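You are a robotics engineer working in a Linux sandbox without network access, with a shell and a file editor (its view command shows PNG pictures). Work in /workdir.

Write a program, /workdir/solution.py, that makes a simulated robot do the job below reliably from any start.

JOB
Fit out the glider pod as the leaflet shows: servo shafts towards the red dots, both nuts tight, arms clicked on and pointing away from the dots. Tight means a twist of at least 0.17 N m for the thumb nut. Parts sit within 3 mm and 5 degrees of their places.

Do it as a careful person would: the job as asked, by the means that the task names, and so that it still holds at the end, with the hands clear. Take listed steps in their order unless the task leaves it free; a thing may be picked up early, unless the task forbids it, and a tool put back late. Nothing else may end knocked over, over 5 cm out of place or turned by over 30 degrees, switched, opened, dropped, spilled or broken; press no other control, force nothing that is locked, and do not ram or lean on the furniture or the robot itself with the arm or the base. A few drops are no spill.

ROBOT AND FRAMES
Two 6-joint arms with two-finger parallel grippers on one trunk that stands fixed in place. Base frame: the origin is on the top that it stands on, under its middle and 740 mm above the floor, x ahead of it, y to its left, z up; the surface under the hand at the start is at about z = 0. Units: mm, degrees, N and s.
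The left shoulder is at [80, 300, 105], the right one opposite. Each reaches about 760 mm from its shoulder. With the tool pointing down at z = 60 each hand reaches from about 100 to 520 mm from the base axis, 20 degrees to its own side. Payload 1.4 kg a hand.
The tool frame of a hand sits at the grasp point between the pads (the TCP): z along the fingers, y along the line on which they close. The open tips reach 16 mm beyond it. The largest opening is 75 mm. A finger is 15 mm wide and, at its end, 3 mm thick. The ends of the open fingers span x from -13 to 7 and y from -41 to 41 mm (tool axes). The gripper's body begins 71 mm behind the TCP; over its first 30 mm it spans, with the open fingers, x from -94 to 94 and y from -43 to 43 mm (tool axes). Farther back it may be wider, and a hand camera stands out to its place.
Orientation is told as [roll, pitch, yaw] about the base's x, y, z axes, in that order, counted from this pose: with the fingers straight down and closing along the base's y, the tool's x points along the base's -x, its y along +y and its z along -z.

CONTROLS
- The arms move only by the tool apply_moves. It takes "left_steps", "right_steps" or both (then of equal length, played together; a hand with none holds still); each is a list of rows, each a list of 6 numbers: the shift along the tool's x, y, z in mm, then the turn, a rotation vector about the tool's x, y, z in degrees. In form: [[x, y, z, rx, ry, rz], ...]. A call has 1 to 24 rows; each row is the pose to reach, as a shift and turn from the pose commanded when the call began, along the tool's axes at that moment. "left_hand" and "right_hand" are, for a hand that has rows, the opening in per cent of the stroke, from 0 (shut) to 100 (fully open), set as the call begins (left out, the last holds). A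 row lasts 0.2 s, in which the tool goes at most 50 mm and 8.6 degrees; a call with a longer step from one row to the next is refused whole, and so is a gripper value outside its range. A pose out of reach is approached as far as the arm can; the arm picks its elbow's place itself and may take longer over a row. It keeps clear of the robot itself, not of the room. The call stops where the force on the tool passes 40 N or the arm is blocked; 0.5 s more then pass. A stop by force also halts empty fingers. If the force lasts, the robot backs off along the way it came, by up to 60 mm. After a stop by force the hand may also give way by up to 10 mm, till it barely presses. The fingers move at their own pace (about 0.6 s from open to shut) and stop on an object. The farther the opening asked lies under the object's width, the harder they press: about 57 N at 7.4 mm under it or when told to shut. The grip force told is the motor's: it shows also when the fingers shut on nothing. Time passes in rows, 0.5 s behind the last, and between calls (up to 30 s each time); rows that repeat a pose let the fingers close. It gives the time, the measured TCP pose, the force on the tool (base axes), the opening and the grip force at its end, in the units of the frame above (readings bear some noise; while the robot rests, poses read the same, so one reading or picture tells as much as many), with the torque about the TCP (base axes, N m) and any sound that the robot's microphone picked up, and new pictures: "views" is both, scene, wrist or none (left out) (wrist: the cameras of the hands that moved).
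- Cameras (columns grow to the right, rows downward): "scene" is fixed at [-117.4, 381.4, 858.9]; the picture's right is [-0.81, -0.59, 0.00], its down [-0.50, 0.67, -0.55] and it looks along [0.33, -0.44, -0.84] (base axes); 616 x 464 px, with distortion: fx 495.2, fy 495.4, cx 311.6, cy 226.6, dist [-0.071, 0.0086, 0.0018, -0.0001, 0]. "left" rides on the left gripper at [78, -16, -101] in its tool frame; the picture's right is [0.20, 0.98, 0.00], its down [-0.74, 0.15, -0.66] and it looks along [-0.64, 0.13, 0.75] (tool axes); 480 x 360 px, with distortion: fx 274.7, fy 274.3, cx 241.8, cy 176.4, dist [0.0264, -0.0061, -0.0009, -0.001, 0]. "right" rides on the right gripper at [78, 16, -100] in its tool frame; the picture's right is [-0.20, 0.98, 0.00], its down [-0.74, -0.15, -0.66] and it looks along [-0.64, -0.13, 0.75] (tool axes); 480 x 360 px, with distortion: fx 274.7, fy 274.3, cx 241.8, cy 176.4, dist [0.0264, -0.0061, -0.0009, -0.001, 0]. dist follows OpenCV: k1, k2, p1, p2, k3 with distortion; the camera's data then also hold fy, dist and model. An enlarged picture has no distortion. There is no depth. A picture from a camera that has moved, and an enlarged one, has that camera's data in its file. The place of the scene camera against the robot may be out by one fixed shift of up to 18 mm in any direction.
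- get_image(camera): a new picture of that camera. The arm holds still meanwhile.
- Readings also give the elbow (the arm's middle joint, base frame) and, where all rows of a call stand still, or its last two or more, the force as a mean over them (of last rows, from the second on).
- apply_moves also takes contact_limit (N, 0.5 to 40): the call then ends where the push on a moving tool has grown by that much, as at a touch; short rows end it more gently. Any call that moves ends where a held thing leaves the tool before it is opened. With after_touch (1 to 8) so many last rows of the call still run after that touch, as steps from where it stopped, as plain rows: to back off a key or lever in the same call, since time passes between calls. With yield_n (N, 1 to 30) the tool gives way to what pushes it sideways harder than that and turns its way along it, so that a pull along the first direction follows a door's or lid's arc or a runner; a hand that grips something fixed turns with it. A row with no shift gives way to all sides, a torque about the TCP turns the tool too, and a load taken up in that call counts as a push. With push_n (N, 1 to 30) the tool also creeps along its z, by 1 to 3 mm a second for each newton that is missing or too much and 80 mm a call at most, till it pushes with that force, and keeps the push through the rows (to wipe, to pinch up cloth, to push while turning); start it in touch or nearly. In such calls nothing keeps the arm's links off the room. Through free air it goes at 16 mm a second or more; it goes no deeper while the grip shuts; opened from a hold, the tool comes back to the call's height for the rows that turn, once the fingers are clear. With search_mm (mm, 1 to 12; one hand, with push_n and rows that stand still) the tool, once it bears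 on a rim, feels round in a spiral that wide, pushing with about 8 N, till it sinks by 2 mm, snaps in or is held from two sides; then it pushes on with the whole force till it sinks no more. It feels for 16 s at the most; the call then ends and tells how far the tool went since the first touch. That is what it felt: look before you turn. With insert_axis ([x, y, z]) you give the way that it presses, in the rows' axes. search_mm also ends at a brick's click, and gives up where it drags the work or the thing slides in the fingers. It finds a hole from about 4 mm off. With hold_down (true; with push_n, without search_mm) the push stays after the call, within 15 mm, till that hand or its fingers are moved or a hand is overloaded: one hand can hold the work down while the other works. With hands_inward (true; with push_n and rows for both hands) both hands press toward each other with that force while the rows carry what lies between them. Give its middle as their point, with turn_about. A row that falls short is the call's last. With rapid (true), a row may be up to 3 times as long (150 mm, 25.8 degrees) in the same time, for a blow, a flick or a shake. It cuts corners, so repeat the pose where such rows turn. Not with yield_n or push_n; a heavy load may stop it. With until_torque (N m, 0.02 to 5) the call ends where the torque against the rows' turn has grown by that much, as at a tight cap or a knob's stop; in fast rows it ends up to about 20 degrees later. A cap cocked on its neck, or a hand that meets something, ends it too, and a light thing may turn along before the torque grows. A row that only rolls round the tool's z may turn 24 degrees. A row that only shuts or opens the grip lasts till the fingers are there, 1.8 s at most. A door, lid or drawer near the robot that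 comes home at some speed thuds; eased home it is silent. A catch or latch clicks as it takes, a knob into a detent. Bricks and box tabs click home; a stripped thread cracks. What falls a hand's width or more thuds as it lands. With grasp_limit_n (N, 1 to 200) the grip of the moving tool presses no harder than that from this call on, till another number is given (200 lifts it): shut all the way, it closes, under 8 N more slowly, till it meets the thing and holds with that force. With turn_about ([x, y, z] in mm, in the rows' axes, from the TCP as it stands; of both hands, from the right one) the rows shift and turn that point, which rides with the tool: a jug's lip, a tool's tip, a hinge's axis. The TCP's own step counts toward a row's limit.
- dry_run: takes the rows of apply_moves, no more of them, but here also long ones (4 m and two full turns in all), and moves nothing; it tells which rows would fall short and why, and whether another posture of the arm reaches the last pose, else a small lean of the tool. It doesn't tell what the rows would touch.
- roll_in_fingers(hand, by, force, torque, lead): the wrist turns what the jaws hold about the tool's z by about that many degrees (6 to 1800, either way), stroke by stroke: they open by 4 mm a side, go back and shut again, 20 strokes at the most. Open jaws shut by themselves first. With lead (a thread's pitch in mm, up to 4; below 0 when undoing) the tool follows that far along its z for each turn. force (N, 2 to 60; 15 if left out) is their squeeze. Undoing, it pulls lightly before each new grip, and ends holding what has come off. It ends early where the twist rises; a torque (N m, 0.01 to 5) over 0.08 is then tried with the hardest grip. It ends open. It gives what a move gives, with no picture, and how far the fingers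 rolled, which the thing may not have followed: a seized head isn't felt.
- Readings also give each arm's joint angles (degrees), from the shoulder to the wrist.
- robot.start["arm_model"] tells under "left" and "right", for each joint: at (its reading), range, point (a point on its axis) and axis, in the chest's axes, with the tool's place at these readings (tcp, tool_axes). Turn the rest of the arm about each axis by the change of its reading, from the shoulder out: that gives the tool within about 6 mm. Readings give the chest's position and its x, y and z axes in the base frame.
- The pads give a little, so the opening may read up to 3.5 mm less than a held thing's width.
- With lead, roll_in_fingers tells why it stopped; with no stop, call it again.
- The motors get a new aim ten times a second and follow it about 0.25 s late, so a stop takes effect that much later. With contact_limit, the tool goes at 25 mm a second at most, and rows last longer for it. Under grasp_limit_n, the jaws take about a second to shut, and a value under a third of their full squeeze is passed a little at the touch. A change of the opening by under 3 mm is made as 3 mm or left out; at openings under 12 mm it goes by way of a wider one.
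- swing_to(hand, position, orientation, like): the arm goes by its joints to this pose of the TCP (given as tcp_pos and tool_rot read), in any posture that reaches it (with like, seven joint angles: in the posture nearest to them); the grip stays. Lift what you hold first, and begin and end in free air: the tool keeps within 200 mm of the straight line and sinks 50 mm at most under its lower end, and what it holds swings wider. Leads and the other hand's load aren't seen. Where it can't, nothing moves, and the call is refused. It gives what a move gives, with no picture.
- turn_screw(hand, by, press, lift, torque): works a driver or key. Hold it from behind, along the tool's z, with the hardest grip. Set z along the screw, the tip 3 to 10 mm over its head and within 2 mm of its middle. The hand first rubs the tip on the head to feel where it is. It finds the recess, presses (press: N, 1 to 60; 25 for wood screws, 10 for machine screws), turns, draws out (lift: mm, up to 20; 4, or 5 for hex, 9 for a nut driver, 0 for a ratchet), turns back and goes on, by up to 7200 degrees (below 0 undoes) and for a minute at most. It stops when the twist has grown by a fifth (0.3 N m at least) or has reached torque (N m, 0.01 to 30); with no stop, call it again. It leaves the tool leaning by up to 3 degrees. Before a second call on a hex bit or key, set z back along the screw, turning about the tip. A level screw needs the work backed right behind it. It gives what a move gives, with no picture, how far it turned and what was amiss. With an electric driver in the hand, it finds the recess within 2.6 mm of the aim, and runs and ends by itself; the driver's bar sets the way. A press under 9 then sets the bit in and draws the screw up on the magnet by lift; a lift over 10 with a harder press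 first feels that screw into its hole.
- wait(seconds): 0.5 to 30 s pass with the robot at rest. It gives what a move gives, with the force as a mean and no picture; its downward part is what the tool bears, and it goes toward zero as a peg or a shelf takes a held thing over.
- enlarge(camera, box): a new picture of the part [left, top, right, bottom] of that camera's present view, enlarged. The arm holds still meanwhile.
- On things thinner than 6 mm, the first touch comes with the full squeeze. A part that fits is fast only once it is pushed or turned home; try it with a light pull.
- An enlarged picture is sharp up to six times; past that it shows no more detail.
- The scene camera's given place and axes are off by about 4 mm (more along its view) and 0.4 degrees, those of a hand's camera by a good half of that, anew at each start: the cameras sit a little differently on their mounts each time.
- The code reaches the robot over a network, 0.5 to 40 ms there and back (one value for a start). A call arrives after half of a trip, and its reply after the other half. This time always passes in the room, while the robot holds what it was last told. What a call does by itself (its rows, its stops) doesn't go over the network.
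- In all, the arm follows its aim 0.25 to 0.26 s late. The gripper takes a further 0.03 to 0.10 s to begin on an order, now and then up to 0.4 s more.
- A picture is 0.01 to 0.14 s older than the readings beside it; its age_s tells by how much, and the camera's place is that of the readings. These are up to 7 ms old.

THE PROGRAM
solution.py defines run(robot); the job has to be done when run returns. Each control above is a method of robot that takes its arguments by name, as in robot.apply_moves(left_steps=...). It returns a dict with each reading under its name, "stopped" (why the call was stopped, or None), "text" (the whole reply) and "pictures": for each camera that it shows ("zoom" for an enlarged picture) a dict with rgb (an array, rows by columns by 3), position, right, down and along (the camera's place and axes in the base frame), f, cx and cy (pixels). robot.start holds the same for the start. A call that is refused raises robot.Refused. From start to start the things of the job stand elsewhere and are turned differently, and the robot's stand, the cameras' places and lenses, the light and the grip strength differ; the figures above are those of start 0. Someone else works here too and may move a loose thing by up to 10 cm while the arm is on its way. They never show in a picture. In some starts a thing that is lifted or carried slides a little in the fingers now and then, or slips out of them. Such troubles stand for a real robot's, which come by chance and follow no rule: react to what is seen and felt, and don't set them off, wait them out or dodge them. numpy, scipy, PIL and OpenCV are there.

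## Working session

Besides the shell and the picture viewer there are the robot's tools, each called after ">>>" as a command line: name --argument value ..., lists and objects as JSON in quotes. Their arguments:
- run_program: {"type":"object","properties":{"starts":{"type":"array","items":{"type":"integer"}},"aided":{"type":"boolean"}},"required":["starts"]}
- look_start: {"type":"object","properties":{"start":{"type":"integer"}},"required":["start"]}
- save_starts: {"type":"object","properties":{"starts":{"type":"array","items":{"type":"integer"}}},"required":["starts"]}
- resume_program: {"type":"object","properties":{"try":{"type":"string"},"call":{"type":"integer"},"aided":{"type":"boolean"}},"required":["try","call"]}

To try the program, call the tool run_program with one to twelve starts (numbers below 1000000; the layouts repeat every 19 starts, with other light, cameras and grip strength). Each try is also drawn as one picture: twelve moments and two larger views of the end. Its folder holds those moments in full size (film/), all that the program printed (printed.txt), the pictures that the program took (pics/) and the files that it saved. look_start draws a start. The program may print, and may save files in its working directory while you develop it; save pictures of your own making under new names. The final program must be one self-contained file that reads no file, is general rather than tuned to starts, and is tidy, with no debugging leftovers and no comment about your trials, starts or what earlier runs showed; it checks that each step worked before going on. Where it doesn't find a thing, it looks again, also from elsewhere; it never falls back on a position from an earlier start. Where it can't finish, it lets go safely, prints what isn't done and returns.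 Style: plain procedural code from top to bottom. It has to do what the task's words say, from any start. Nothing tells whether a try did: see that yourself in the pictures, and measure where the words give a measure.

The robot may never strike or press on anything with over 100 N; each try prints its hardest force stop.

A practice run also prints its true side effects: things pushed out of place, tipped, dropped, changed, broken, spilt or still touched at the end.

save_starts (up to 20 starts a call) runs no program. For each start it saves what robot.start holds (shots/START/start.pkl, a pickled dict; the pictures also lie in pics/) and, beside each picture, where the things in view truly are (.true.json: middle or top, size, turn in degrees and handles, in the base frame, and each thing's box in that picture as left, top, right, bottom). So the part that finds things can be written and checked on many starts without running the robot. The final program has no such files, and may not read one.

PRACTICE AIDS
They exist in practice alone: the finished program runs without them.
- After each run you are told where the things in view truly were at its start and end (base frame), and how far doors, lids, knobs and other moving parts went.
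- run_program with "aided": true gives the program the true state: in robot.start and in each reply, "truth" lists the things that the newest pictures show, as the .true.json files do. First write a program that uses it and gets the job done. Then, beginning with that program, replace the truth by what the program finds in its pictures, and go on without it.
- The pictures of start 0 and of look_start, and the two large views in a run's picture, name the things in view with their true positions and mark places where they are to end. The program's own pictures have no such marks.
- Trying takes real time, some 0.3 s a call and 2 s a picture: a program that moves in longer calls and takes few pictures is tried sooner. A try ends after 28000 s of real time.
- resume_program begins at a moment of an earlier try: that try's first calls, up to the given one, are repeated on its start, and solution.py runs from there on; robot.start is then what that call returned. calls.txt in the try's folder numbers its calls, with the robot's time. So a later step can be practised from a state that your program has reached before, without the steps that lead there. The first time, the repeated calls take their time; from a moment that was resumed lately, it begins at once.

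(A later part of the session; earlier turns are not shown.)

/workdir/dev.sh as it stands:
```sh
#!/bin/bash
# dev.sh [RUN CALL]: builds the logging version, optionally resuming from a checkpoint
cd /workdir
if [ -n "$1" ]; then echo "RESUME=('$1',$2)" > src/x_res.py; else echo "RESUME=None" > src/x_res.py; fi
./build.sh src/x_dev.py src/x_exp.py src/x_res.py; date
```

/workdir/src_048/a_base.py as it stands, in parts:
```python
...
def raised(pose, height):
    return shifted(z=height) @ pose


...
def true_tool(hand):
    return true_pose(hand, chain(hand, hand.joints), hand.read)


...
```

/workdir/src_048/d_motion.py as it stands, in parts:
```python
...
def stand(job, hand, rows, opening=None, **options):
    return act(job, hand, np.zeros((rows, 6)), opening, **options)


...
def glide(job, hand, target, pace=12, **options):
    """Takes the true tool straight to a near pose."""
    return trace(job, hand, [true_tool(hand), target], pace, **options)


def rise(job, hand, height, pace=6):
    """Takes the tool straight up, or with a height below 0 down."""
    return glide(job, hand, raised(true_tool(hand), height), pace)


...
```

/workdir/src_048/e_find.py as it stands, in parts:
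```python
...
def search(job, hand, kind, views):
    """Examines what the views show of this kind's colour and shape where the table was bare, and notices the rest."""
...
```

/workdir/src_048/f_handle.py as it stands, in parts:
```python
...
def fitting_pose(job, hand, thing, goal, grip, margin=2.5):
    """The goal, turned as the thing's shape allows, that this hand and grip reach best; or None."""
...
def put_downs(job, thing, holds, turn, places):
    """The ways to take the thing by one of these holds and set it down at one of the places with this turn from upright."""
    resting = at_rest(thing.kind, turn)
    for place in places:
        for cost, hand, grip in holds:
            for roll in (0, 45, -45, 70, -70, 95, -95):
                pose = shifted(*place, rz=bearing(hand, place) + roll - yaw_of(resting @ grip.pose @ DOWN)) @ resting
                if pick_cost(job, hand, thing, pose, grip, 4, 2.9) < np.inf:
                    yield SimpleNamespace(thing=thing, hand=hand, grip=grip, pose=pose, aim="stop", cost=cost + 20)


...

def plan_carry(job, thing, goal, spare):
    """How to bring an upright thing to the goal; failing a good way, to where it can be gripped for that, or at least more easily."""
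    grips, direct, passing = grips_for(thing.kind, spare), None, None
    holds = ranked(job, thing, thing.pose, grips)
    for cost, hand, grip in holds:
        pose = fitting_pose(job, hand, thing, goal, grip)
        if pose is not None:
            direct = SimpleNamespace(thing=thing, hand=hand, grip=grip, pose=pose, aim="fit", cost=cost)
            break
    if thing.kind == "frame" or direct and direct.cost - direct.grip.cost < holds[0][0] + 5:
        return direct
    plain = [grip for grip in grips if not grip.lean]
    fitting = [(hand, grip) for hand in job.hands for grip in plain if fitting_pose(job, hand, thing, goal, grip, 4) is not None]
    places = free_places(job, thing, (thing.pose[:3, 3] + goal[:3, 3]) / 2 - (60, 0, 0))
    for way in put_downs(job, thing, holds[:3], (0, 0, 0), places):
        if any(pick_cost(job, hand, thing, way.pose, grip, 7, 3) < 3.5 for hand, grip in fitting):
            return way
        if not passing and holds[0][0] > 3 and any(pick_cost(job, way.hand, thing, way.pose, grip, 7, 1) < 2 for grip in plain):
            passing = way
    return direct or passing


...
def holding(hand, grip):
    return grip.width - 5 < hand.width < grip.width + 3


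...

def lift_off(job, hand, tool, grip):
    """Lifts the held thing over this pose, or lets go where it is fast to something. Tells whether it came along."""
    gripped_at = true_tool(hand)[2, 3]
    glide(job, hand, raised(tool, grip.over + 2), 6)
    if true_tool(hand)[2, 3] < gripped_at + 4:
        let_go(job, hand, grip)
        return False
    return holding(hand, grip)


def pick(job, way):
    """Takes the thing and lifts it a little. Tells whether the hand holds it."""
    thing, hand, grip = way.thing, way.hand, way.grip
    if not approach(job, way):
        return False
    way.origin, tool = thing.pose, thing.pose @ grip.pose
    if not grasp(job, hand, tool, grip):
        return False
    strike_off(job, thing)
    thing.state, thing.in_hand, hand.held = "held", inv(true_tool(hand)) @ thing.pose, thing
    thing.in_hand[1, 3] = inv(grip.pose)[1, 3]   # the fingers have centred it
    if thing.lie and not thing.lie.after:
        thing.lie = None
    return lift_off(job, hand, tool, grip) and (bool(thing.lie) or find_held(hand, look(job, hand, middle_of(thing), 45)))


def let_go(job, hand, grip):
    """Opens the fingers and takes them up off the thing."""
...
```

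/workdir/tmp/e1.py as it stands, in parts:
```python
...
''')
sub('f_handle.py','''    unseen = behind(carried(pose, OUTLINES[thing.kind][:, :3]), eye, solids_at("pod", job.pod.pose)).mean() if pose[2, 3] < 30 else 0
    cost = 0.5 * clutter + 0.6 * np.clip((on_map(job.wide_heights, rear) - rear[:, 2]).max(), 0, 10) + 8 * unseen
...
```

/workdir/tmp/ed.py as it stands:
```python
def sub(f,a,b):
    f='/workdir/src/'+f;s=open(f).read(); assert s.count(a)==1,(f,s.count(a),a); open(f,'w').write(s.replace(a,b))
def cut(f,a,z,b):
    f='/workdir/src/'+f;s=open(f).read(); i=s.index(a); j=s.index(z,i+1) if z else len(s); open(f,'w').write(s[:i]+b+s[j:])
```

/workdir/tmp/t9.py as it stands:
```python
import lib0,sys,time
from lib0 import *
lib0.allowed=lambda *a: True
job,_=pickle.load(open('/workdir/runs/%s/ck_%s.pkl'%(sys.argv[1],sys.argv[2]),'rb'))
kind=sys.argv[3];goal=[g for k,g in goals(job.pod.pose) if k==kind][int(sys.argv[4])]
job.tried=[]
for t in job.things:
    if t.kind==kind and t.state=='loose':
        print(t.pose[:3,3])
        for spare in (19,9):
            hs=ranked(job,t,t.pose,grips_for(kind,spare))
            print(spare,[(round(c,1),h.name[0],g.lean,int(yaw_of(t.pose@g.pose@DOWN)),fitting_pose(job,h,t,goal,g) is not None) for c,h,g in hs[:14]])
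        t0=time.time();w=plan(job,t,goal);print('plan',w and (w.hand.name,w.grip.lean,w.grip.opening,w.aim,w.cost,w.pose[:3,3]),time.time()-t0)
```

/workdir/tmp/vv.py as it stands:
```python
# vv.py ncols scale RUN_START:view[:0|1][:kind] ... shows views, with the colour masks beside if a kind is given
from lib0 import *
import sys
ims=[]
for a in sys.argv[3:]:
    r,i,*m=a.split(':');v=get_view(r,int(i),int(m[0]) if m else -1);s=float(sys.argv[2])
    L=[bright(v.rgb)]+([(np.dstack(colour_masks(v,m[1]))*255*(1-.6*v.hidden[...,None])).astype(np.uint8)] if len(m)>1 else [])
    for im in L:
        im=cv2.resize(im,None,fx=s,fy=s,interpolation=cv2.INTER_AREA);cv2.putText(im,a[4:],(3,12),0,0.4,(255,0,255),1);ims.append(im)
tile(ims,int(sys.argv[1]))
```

```bash
cd /workdir && cat > tmp/t14.py <<'E'
import glob,re,numpy as np,collections,sys
np.set_printoptions(precision=1,suppress=True,linewidth=220)
def vec(l): return np.array(re.search(r'\[([^\]]*)\]',l.split('}')[-1])[1].split(),float)
R=[]
for d in sorted(glob.glob('/workdir/runs/0[3-9][0-9]_start*')):
    if d.split('/')[-1][:3] not in sys.argv[2:]: continue
    cur=None
    for l in open(d+'/log.txt'):
        if l.startswith('WAY'):
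            w=l.split();cur=dict(d=d[-12:],kind=w[2],hand=w[3][0],lean=int(w[5]),lined=0,click=None,yaw=None,pos=vec(l),snapf=None,fit=w[6]=='True',lx=None,ex=None);R.append(cur)
        elif cur:
            if ' lined ' in l: cur['lined']+=1;cur['lx']=vec(l)
            if re.search(r'#\d+ (push|enter)',l) and cur['ex'] is None: cur['ex']=vec(l)
            if re.search(r'#\d+ click',l): cur['click']='True' in l
            if l.strip().startswith('in_place') and cur['yaw'] is None: cur['yaw']=vec(l)[5]
for lean in (-24,-12,0,12,24,34):
    A=[r for r in R if r['kind']==sys.argv[1] and r['lean']==lean and r['lined']]
    if not A: continue
    dx=np.array([r['ex'][:2]-r['lx'][:2] for r in A if r['ex'] is not None and r['lined']==1])
    print(lean,len(A),'re',sum(r['lined']>1 for r in A),'noclick',sum(r['click'] is False for r in A),'drift',dx.mean(0),dx.std(0),'yaw>1.5',[(r['d'],r['yaw']) for r in A if r['yaw'] and abs(r['yaw'])>1.5])
E
for k in arm servo battery; do echo $k; python tmp/t14.py $k 032 038 040 047 049; done; cd tmp;  OMP_NUM_THREADS=1 python vv.py 3 0.9 049_238:116:1 049_238:117:1 049_238:122:1 049_238:126:0 049_238:128:0 049_238:129:1
```

```text
arm
-24 1 re 1 noclick 0 drift nan nan yaw>1.5 []
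-12 4 re 0 noclick 0 drift [-0.5  0.8] [1.2 0.6] yaw>1.5 [('038_start205', np.float64(-1.68)), ('049_start231', np.float64(-2.56)), ('049_start243', np.float64(-2.52))]
0 92 re 4 noclick 0 drift [-0.1  0.3] [0.6 0.6] yaw>1.5 [('038_start208', np.float64(2.11)), ('038_start209', np.float64(2.18)), ('038_start209', np.float64(1.75)), ('040_start209', np.float64(1.62)), ('040_start209', np.float64(2.04)), ('040_start214', np.float64(2.07)), ('040_start215', np.float64(2.02)), ('040_start216', np.float64(2.17)), ('040_start217', np.float64(-1.57)), ('047_start220', np.float64(1.89)), ('047_start222', np.float64(-1.75)), ('047_start227', np.float64(1.89)), ('049_start232', np.float64(1.58)), ('049_start232', np.float64(1.8)), ('049_start233', np.float64(1.52)), ('049_start233', np.float64(2.09)), ('049_start233', np.float64(2.23)), ('049_start235', np.float64(1.87)), ('049_start236', np.float64(-1.8))]
12 24 re 2 noclick 0 drift [ 0.5 -0.2] [0.5 0.6] yaw>1.5 [('038_start200', np.float64(1.6)), ('040_start215', np.float64(1.91)), ('047_start219', np.float64(1.92)), ('047_start229', np.float64(2.26)), ('049_start240', np.float64(2.1))]
24 6 re 0 noclick 0 drift [1.1 0.1] [0.4 0.4] yaw>1.5 []
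34 4 re 1 noclick 3 drift [ 3.4 -0.3] [2.6 1.3] yaw>1.5 []
servo
-24 2 re 0 noclick 0 drift [0.4 0.7] [0.2 0.3] yaw>1.5 []
-12 6 re 0 noclick 0 drift [-0.4 -0.4] [0.4 0.9] yaw>1.5 []
0 89 re 1 noclick 0 drift [ 0.1 -0.1] [0.5 0.5] yaw>1.5 []
12 31 re 0 noclick 0 drift [-0.2  0.1] [0.5 0.5] yaw>1.5 []
24 13 re 1 noclick 0 drift [ 0.2 -0.1] [0.4 0.7] yaw>1.5 []
34 2 re 0 noclick 0 drift [-1.2 -0.2] [0.2 0.1] yaw>1.5 []
battery
-24 1 re 0 noclick 0 drift [-0.4  0.2] [0. 0.] yaw>1.5 []
-12 2 re 0 noclick 0 drift [-1.1  0.8] [0.2 0.7] yaw>1.5 []
0 29 re 1 noclick 0 drift [0.3 0.2] [0.7 0.6] yaw>1.5 []
12 5 re 0 noclick 0 drift [0.1 0.2] [0.5 0.5] yaw>1.5 []
24 4 re 0 noclick 0 drift [-0.3 -0.4] [0.3 0.8] yaw>1.5 []
34 1 re 0 noclick 0 drift [-0.4  1.1] [0. 0.] yaw>1.5 []/workdir/tmp/t14.py:20: RuntimeWarning: Mean of empty slice.
  print(lean,len(A),'re',sum(r['lined']>1 for r in A),'noclick',sum(r['click'] is False for r in A),'drift',dx.mean(0),dx.std(0),'yaw>1.5',[(r['d'],r['yaw']) for r in A if r['yaw'] and abs(r['yaw'])>1.5])
numpy/_core/_methods.py:144: RuntimeWarning: invalid value encountered in scalar divide
  ret = ret.dtype.type(ret / rcount)
numpy/_core/_methods.py:222: RuntimeWarning: Degrees of freedom <= 0 for slice
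  ret = _var(a, axis=axis, dtype=dtype, out=out, ddof=ddof,
numpy/_core/_methods.py:180: RuntimeWarning: invalid value encountered in divide
  arrmean = um.true_divide(arrmean, div, out=arrmean,
numpy/_core/_methods.py:214: RuntimeWarning: invalid value encountered in scalar divide
  ret = ret.dtype.type(ret / rcount)
```

View /workdir/tmp/a.png

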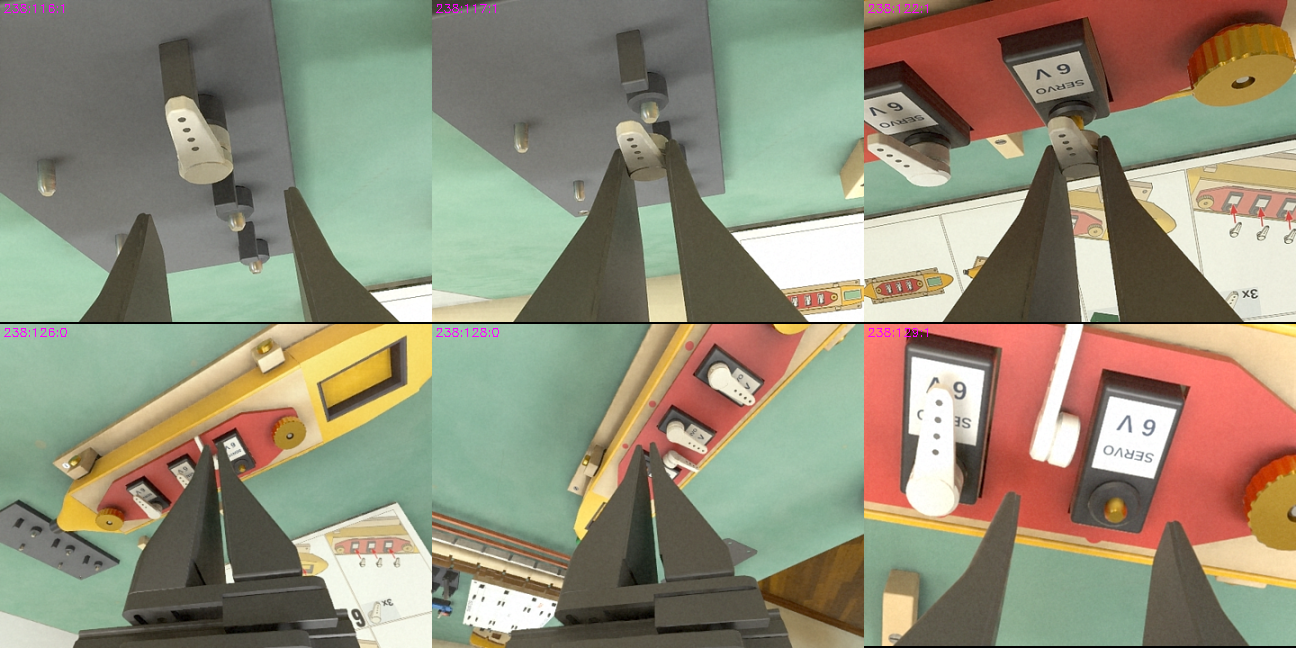

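```bash
cd /workdir/tmp && ls ../runs/049_start238/ck* ../runs/049_start234/ck* ../runs/047_start220/ck* | xargs -n1 basename | tr '\n' ' '; export OMP_NUM_THREADS=1; python t9.py 049_start238 1007 arm 2 | sed 's/np.float64//g'; python t9.py 049_start234 932 arm 2| sed 's/np.float64//g';  python t9.py 047_start220 651 arm 1| sed 's/np.float64//g'; grep -h -B3 -A3 "pop" ../runs/*/log.txt | cut -c1-200 | head -30
```

```text
ck_1011.pkl ck_1054.pkl ck_119.pkl ck_164.pkl ck_208.pkl ck_257.pkl ck_301.pkl ck_435.pkl ck_573.pkl ck_651.pkl ck_757.pkl ck_928.pkl ck_950.pkl ck_1027.pkl ck_1080.pkl ck_1130.pkl ck_120.pkl ck_164.pkl ck_204.pkl ck_281.pkl ck_338.pkl ck_552.pkl ck_762.pkl ck_866.pkl ck_926.pkl ck_1004.pkl ck_1106.pkl ck_1128.pkl ck_120.pkl ck_164.pkl ck_217.pkl ck_332.pkl ck_395.pkl ck_607.pkl ck_870.pkl ck_950.pkl [ 350.39 -132.92   16.99]
19 [((0.0), 'r', 0, 1, False), ((2.4), 'r', 12, 1, False), ((2.4), 'r', -12, 1, False), ((10.8), 'l', 24, 1, True), ((10.8), 'r', 24, 1, True), ((12.4), 'l', -12, -178, False), ((12.8), 'l', 34, 1, True), ((12.8), 'r', 34, 1, True), ((14.8), 'l', -24, -178, False)]
9 [((0.0), 'r', 0, 1, False), ((2.4), 'r', 12, 1, False), ((2.4), 'r', -12, 1, False), ((10.8), 'l', 24, 1, True), ((10.8), 'r', 24, 1, True), ((12.4), 'l', -12, -178, False), ((12.8), 'l', 34, 1, True), ((12.8), 'r', 34, 1, True), ((14.8), 'l', -24, -178, False)]
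plan ('right', 0, 30.6, 'stop', (20.0), array([217.71, -92.14,   0.  ])) 0.15926527976989746
[ 298.19 -134.34   17.36]
19 [((5.9), 'l', 0, -177, False), ((6.0), 'r', 0, 2, False), ((8.0), 'r', 12, 2, False), ((8.4), 'r', -12, 2, False), ((9.1), 'l', 34, 2, True), ((9.1), 'r', 34, 2, True), ((9.4), 'l', 24, 2, True), ((9.4), 'r', 24, 2, True), ((10.8), 'r', -24, 2, False), ((12.4), 'l', -12, -177, False), ((14.8), 'l', -24, -177, False)]
9 [((2.8), 'r', 12, 2, False), ((5.9), 'l', 0, -177, False), ((6.0), 'r', 0, 2, False), ((8.4), 'r', -12, 2, False), ((9.1), 'l', 34, 2, True), ((9.1), 'r', 34, 2, True), ((9.4), 'l', 24, 2, True), ((9.4), 'r', 24, 2, True), ((11.5), 'r', -24, 2, False), ((12.4), 'l', -12, -177, False), ((14.8), 'l', -24, -177, False)]
plan ('left', 34, 30.6, 'fit', (9.06073338213449), array([296.69, 109.08,  70.7 ])) 0.08269381523132324
WAY #841 arm left 11.60 0 True [290.21  46.82  69.06] -0.97
    v18 find_again sh 0.86 86 [-0.85  0.14  1.14 -0.08  0.21 -0.12]
    v19 find_again sh 0.85 85 [-0.27 -0.2  -0.24 -0.07  0.07 -0.37]
  #854 apply_moves   heard: pop
    v20 find_held sh 0.75 75 [-0.    0.04  0.    0.    0.   -0.23]
  #857 pick True  F [ 0.9 -0.3 -0.8] M [-0.02  0.    0.03] w 11.40 54.70 t 1187.80
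    v21 find_held sh 0.78 78 [ 0.01 -0.06  0.    0.01  0.    0.2 ]
--
  #824 push 14  [ 0.75  0.48 -0.98  0.87 -0.7  -0.11] F [ 2.2  0.9 13.3] M [-0.2   0.11  0.  ] w 11.30 58.80 t 987.70
  #825 apply_moves   heard: snap
  #825 push 20  [ 0.38  0.41 -2.63  1.29 -1.28 -0.08] F [ 1.4  0.4 19. ] M [-0.35  0.23  0.05] w 11.20 58.50 t 989.90
  #829 apply_moves   heard: pop
  #830 click True [ 0.55  0.1  -0.97  0.99 -0.69 -0.11] F [-3.6 -3.1  2.4] M [ 0.02 -0.01  0.03] w 11.30 58.60 t 995.10
  #830 enter True [ 0.55  0.1  -0.97  0.99 -0.69 -0.11] F [-3.6 -3.1  2.4] M [ 0.02 -0.01  0.03] w 11.30 58.60 t 995.10
  #831 apply_moves   heard: snapTraceback (most recent call last):
  File "/workdir/tmp/t9.py", line 4, in <module>
    job,_=pickle.load(open('/workdir/runs/%s/ck_%s.pkl'%(sys.argv[1],sys.argv[2]),'rb'))
                      ~~~~^^^^^^^^^^^^^^^^^^^^^^^^^^^^^^^^^^^^^^^^^^^^^^^^^^^^^^^^^^^^^
FileNotFoundError: [Errno 2] No such file or directory: '/workdir/runs/049_start238/ck_1007.pkl'
Traceback (most recent call last):
  File "/workdir/tmp/t9.py", line 4, in <module>
    job,_=pickle.load(open('/workdir/runs/%s/ck_%s.pkl'%(sys.argv[1],sys.argv[2]),'rb'))
                      ~~~~^^^^^^^^^^^^^^^^^^^^^^^^^^^^^^^^^^^^^^^^^^^^^^^^^^^^^^^^^^^^^
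FileNotFoundError: [Errno 2] No such file or directory: '/workdir/runs/049_start234/ck_932.pkl'
```

```bash
cd /workdir/tmp && cat > e2.py <<'E'
from ed import *
sub('f_handle.py','''    for cost, hand, grip in holds:
        pose = fitting_pose(job, hand, thing, goal, grip)
        if pose is not None:
''','''    for cost, hand, grip in sorted(holds, key=lambda hold: steep(thing, hold[2])):
        pose = fitting_pose(job, hand, thing, goal, grip)
        if pose is not None:
''')
sub('f_handle.py','''    if thing.kind == "frame" or direct and direct.cost - direct.grip.cost < holds[0][0] + 5:
        return direct
    plain = [grip for grip in grips if not grip.lean]
    fitting = [(hand, grip) for hand in job.hands for grip in plain if fitting_pose(job, hand, thing, goal, grip, 4) is not None]
''','''    if thing.kind == "frame" or direct and not steep(thing, direct.grip) and direct.cost - direct.grip.cost < holds[0][0] + 5:
        return direct
    plain = [grip for grip in grips if grip.lean in (0, 12)]
    fitting = [(hand, grip) for hand in job.hands for grip in plain if fitting_pose(job, hand, thing, goal, grip, 4) is not None]
''')
sub('f_handle.py','''def plan_carry(''','''def steep(thing, grip):
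    """Tells whether the hand leans too far to see where an arm's hub is, and to push it on straight."""
    return thing.kind == "arm" and abs(grip.lean) > 25


def plan_carry(''')
cut('f_handle.py','def lift_off(','def pick(','''def lift_off(job, hand, tool, grip):
    """Lifts the held thing over this pose, or lets go where it is fast to something. Tells whether it came along."""
    gripped_at = true_tool(hand)[2, 3]
    for _ in range(3):
        glide(job, hand, raised(tool, grip.over + 2), 6)
        if true_tool(hand)[2, 3] > gripped_at + grip.over / 2:
            return holding(hand, grip)
        if stand(job, hand, 2)[hand.name + "_ft_force"][2] < -12:
            break
    rise(job, hand, -grip.over)
    let_go(job, hand, grip)
    return False


''')
E
python e2.py; export OMP_NUM_THREADS=1; python t9.py 049_start238 1004 arm 2 | sed 's/np.float64//g'; python t9.py 049_start234 926 arm 2| sed 's/np.float64//g';  python t9.py 047_start220 651 arm 1| sed 's/np.float64//g'
```

```text
[ 291.53 -211.61   15.89]
19 [((2.4), 'r', -12, 0, False), ((2.8), 'r', 0, 0, False), ((4.8), 'r', -24, 0, False), ((6.8), 'r', 34, 0, True), ((8.4), 'r', 12, 0, True), ((10.8), 'r', 24, 0, True), ((14.4), 'l', -24, -179, False)]
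9 [((2.4), 'r', -12, 0, False), ((2.8), 'r', 0, 0, False), ((4.8), 'r', -24, 0, False), ((8.4), 'r', 12, 0, True), ((10.8), 'r', 24, 0, True), ((12.8), 'r', 34, 0, True), ((18.3), 'l', -24, -179, False)]
plan ('right', 12, 30.6, 'fit', (8.4), array([290.73,  77.3 ,  70.7 ])) 0.06924557685852051
[ 284.41 -208.53   15.83]
19 [((2.8), 'r', 0, -1, False), ((4.8), 'r', -24, -1, False), ((6.8), 'r', 34, -1, True), ((8.4), 'r', 12, -1, True), ((8.4), 'r', -12, -1, False), ((10.2), 'r', 24, -1, True), ((12.3), 'l', -24, 178, True)]
9 [((6.0), 'r', 0, -1, False), ((6.8), 'r', 34, -1, True), ((8.4), 'r', 12, -1, True), ((8.4), 'r', -12, -1, False), ((10.2), 'r', 24, -1, True), ((10.8), 'r', -24, -1, False), ((12.3), 'l', -24, 178, True)]
plan ('right', 12, 30.6, 'fit', (8.4), array([243.19,  81.02,  70.7 ])) 0.06554484367370605
[ 350.39 -132.92   16.99]
19 [((0.0), 'r', 0, 1, False), ((2.4), 'r', 12, 1, False), ((2.4), 'r', -12, 1, False), ((10.8), 'l', 24, 1, True), ((10.8), 'r', 24, 1, True), ((12.4), 'l', -12, -178, False), ((12.8), 'l', 34, 1, True), ((12.8), 'r', 34, 1, True), ((14.8), 'l', -24, -178, False)]
9 [((0.0), 'r', 0, 1, False), ((2.4), 'r', 12, 1, False), ((2.4), 'r', -12, 1, False), ((10.8), 'l', 24, 1, True), ((10.8), 'r', 24, 1, True), ((12.4), 'l', -12, -178, False), ((12.8), 'l', 34, 1, True), ((12.8), 'r', 34, 1, True), ((14.8), 'l', -24, -178, False)]
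plan ('right', 0, 30.6, 'stop', (20.0), array([217.71, -92.14,   0.  ])) 0.15293526649475098
[ 298.19 -134.34   17.36]
19 [((5.9), 'l', 0, -177, False), ((6.0), 'r', 0, 2, False), ((8.0), 'r', 12, 2, False), ((8.4), 'r', -12, 2, False), ((9.1), 'l', 34, 2, True), ((9.1), 'r', 34, 2, True), ((9.4), 'l', 24, 2, True), ((9.4), 'r', 24, 2, True), ((10.8), 'r', -24, 2, False), ((12.4), 'l', -12, -177, False), ((14.8), 'l', -24, -177, False)]
9 [((2.8), 'r', 12, 2, False), ((5.9), 'l', 0, -177, False), ((6.0), 'r', 0, 2, False), ((8.4), 'r', -12, 2, False), ((9.1), 'l', 34, 2, True), ((9.1), 'r', 34, 2, True), ((9.4), 'l', 24, 2, True), ((9.4), 'r', 24, 2, True), ((11.5), 'r', -24, 2, False), ((12.4), 'l', -12, -177, False), ((14.8), 'l', -24, -177, False)]
plan ('left', 24, 30.6, 'fit', (9.354441901985727), array([296.69, 109.08,  70.7 ])) 0.07736444473266602
```

```bash
cd /workdir && sed -i 's/direct.grip.cost < holds\[0\]\[0\] + 5:/direct.grip.cost < holds[0][0] + 6.5:/' src/f_handle.py && cat > tmp/t15.py <<'E'
import glob,re,os
for d in sorted(glob.glob('/workdir/runs/0[2-9][0-9]_start*')):
    if not os.path.exists(d+'/log.txt'): continue
    L=open(d+'/log.txt').read().split('\n');way='';pick=0
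    for i,l in enumerate(L):
        if l.startswith('WAY'): way=' '.join(l.split()[2:7])
        if ' pick True' in l: pick=int(l.split()[0][1:])
        if 'left the tool' in l:
            ar=next((x for x in L[i:] if 'around' in x),'')
            k=way.split()[0] if way else '?'
            print(d[-12:],way,'| call+%d'%(int(l.split()[0][1:])-pick),re.search(r'row \d+',l)[0] if 'row' in l else '', re.findall(r"\('%s[^)]*\)"%k,ar),open(d+'/printed.txt').read().strip()[:30])
E
python tmp/t15.py
```

```text
022_start114 servo left 20 0 True | call+1 row 6 [] Stopped: no nut is to be found
022_start114 nut right 24 0 True | call+1 row 16 [] Stopped: no nut is to be found
022_start117 servo left 20 0 True | call+47 row 5 [] The pod is fitted out.
022_start121 servo left 20 0 True | call+1 row 5 [] Stopped: no servo is to be fou
022_start123 battery left 29 12 True | call+1 row 5 [] Stopped: no battery is to be f
024_start133 servo right 20 0 True | call+1 row 6 [] 
025_start121 battery right 29 24 True | call+9 row 15 ["('battery?', 783, -221, 4)", "('battery', 393, 84, 0)", "('battery?', 226, 100, -2)"] The pod is fitted out.
025_start123 nut right 24 0 True | call+2 row 13 ["('nut', 480, -105, 0)", "('nut', 248, -198, -6)"] The pod is fitted out.
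025_start146 servo left 54 12 False | call+4 row 1 [] The pod is fitted out.
025_start148 servo right 20 0 True | call+2 row 12 ["('servo', 391, 25, 1)", "('servo', 250, -88, 1)"] Stopped: no servo is to be fou
034_start146 servo right 20 12 True | call+2 row 11 ["('servo~', 92, 124, 10)"] The pod is fitted out.
038_start202 nut left 24 0 True | call+2 row 6 ["('nut', 509, -161, -2)", "('nut~', 200, -106, 13)"] The pod is fitted out.
038_start206 servo right 20 12 True | call+2 row 6 ["('servo', 505, 160, 1)", "('servo', 378, 199, 1)", "('servo~', 409, 30, 10)"] The pod is fitted out.
038_start211 servo left 20 0 True | call+2 row 8 ["('servo', 397, 82, 0)", "('servo~', 343, 243, 10)"] The pod is fitted out.
038_start211 servo left 54 -25 False | call+2 row 6 ["('servo~', 431, 296, 10)"] The pod is fitted out.
040_start204 battery left 29 12 True | call+56 row 1 ["('battery', 402, 230, 1)"] The pod is fitted out.
040_start237 servo left 20 0 True | call+2 row 6 ["('servo~', 359, 315, 10)"] Stopped: no servo is to be fou
047_start219 servo left 20 0 True | call+2 row 7 ["('servo', 391, 197, 3)", "('servo', 539, 300, 5)", "('servo', 400, 298, 3)"] The pod is fitted out.
047_start223 servo left 20 0 True | call+2 row 9 ["('servo', 401, 92, 2)", "('servo', 355, -243, 1)", "('servo', 319, 202, 2)"] Stopped: the nut doesn't go in
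047_start228 servo left 20 0 True | call+2 row 12 ["('servo', 315, 130, 0)", "('servo', 395, -124, 1)", "('servo~', 286, 109, 10)", "('servo', 348, 129, 3)"] The pod is fitted out.
048_start223 battery left 29 12 True | call+2 row 5 ["('battery', 400, 215, 1)"] The pod is fitted out.
```

```bash
cd /workdir && ./dev.sh && rm -rf src_050 && cp -r src src_050
```

```text
2038 solution.py
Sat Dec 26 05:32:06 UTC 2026
```

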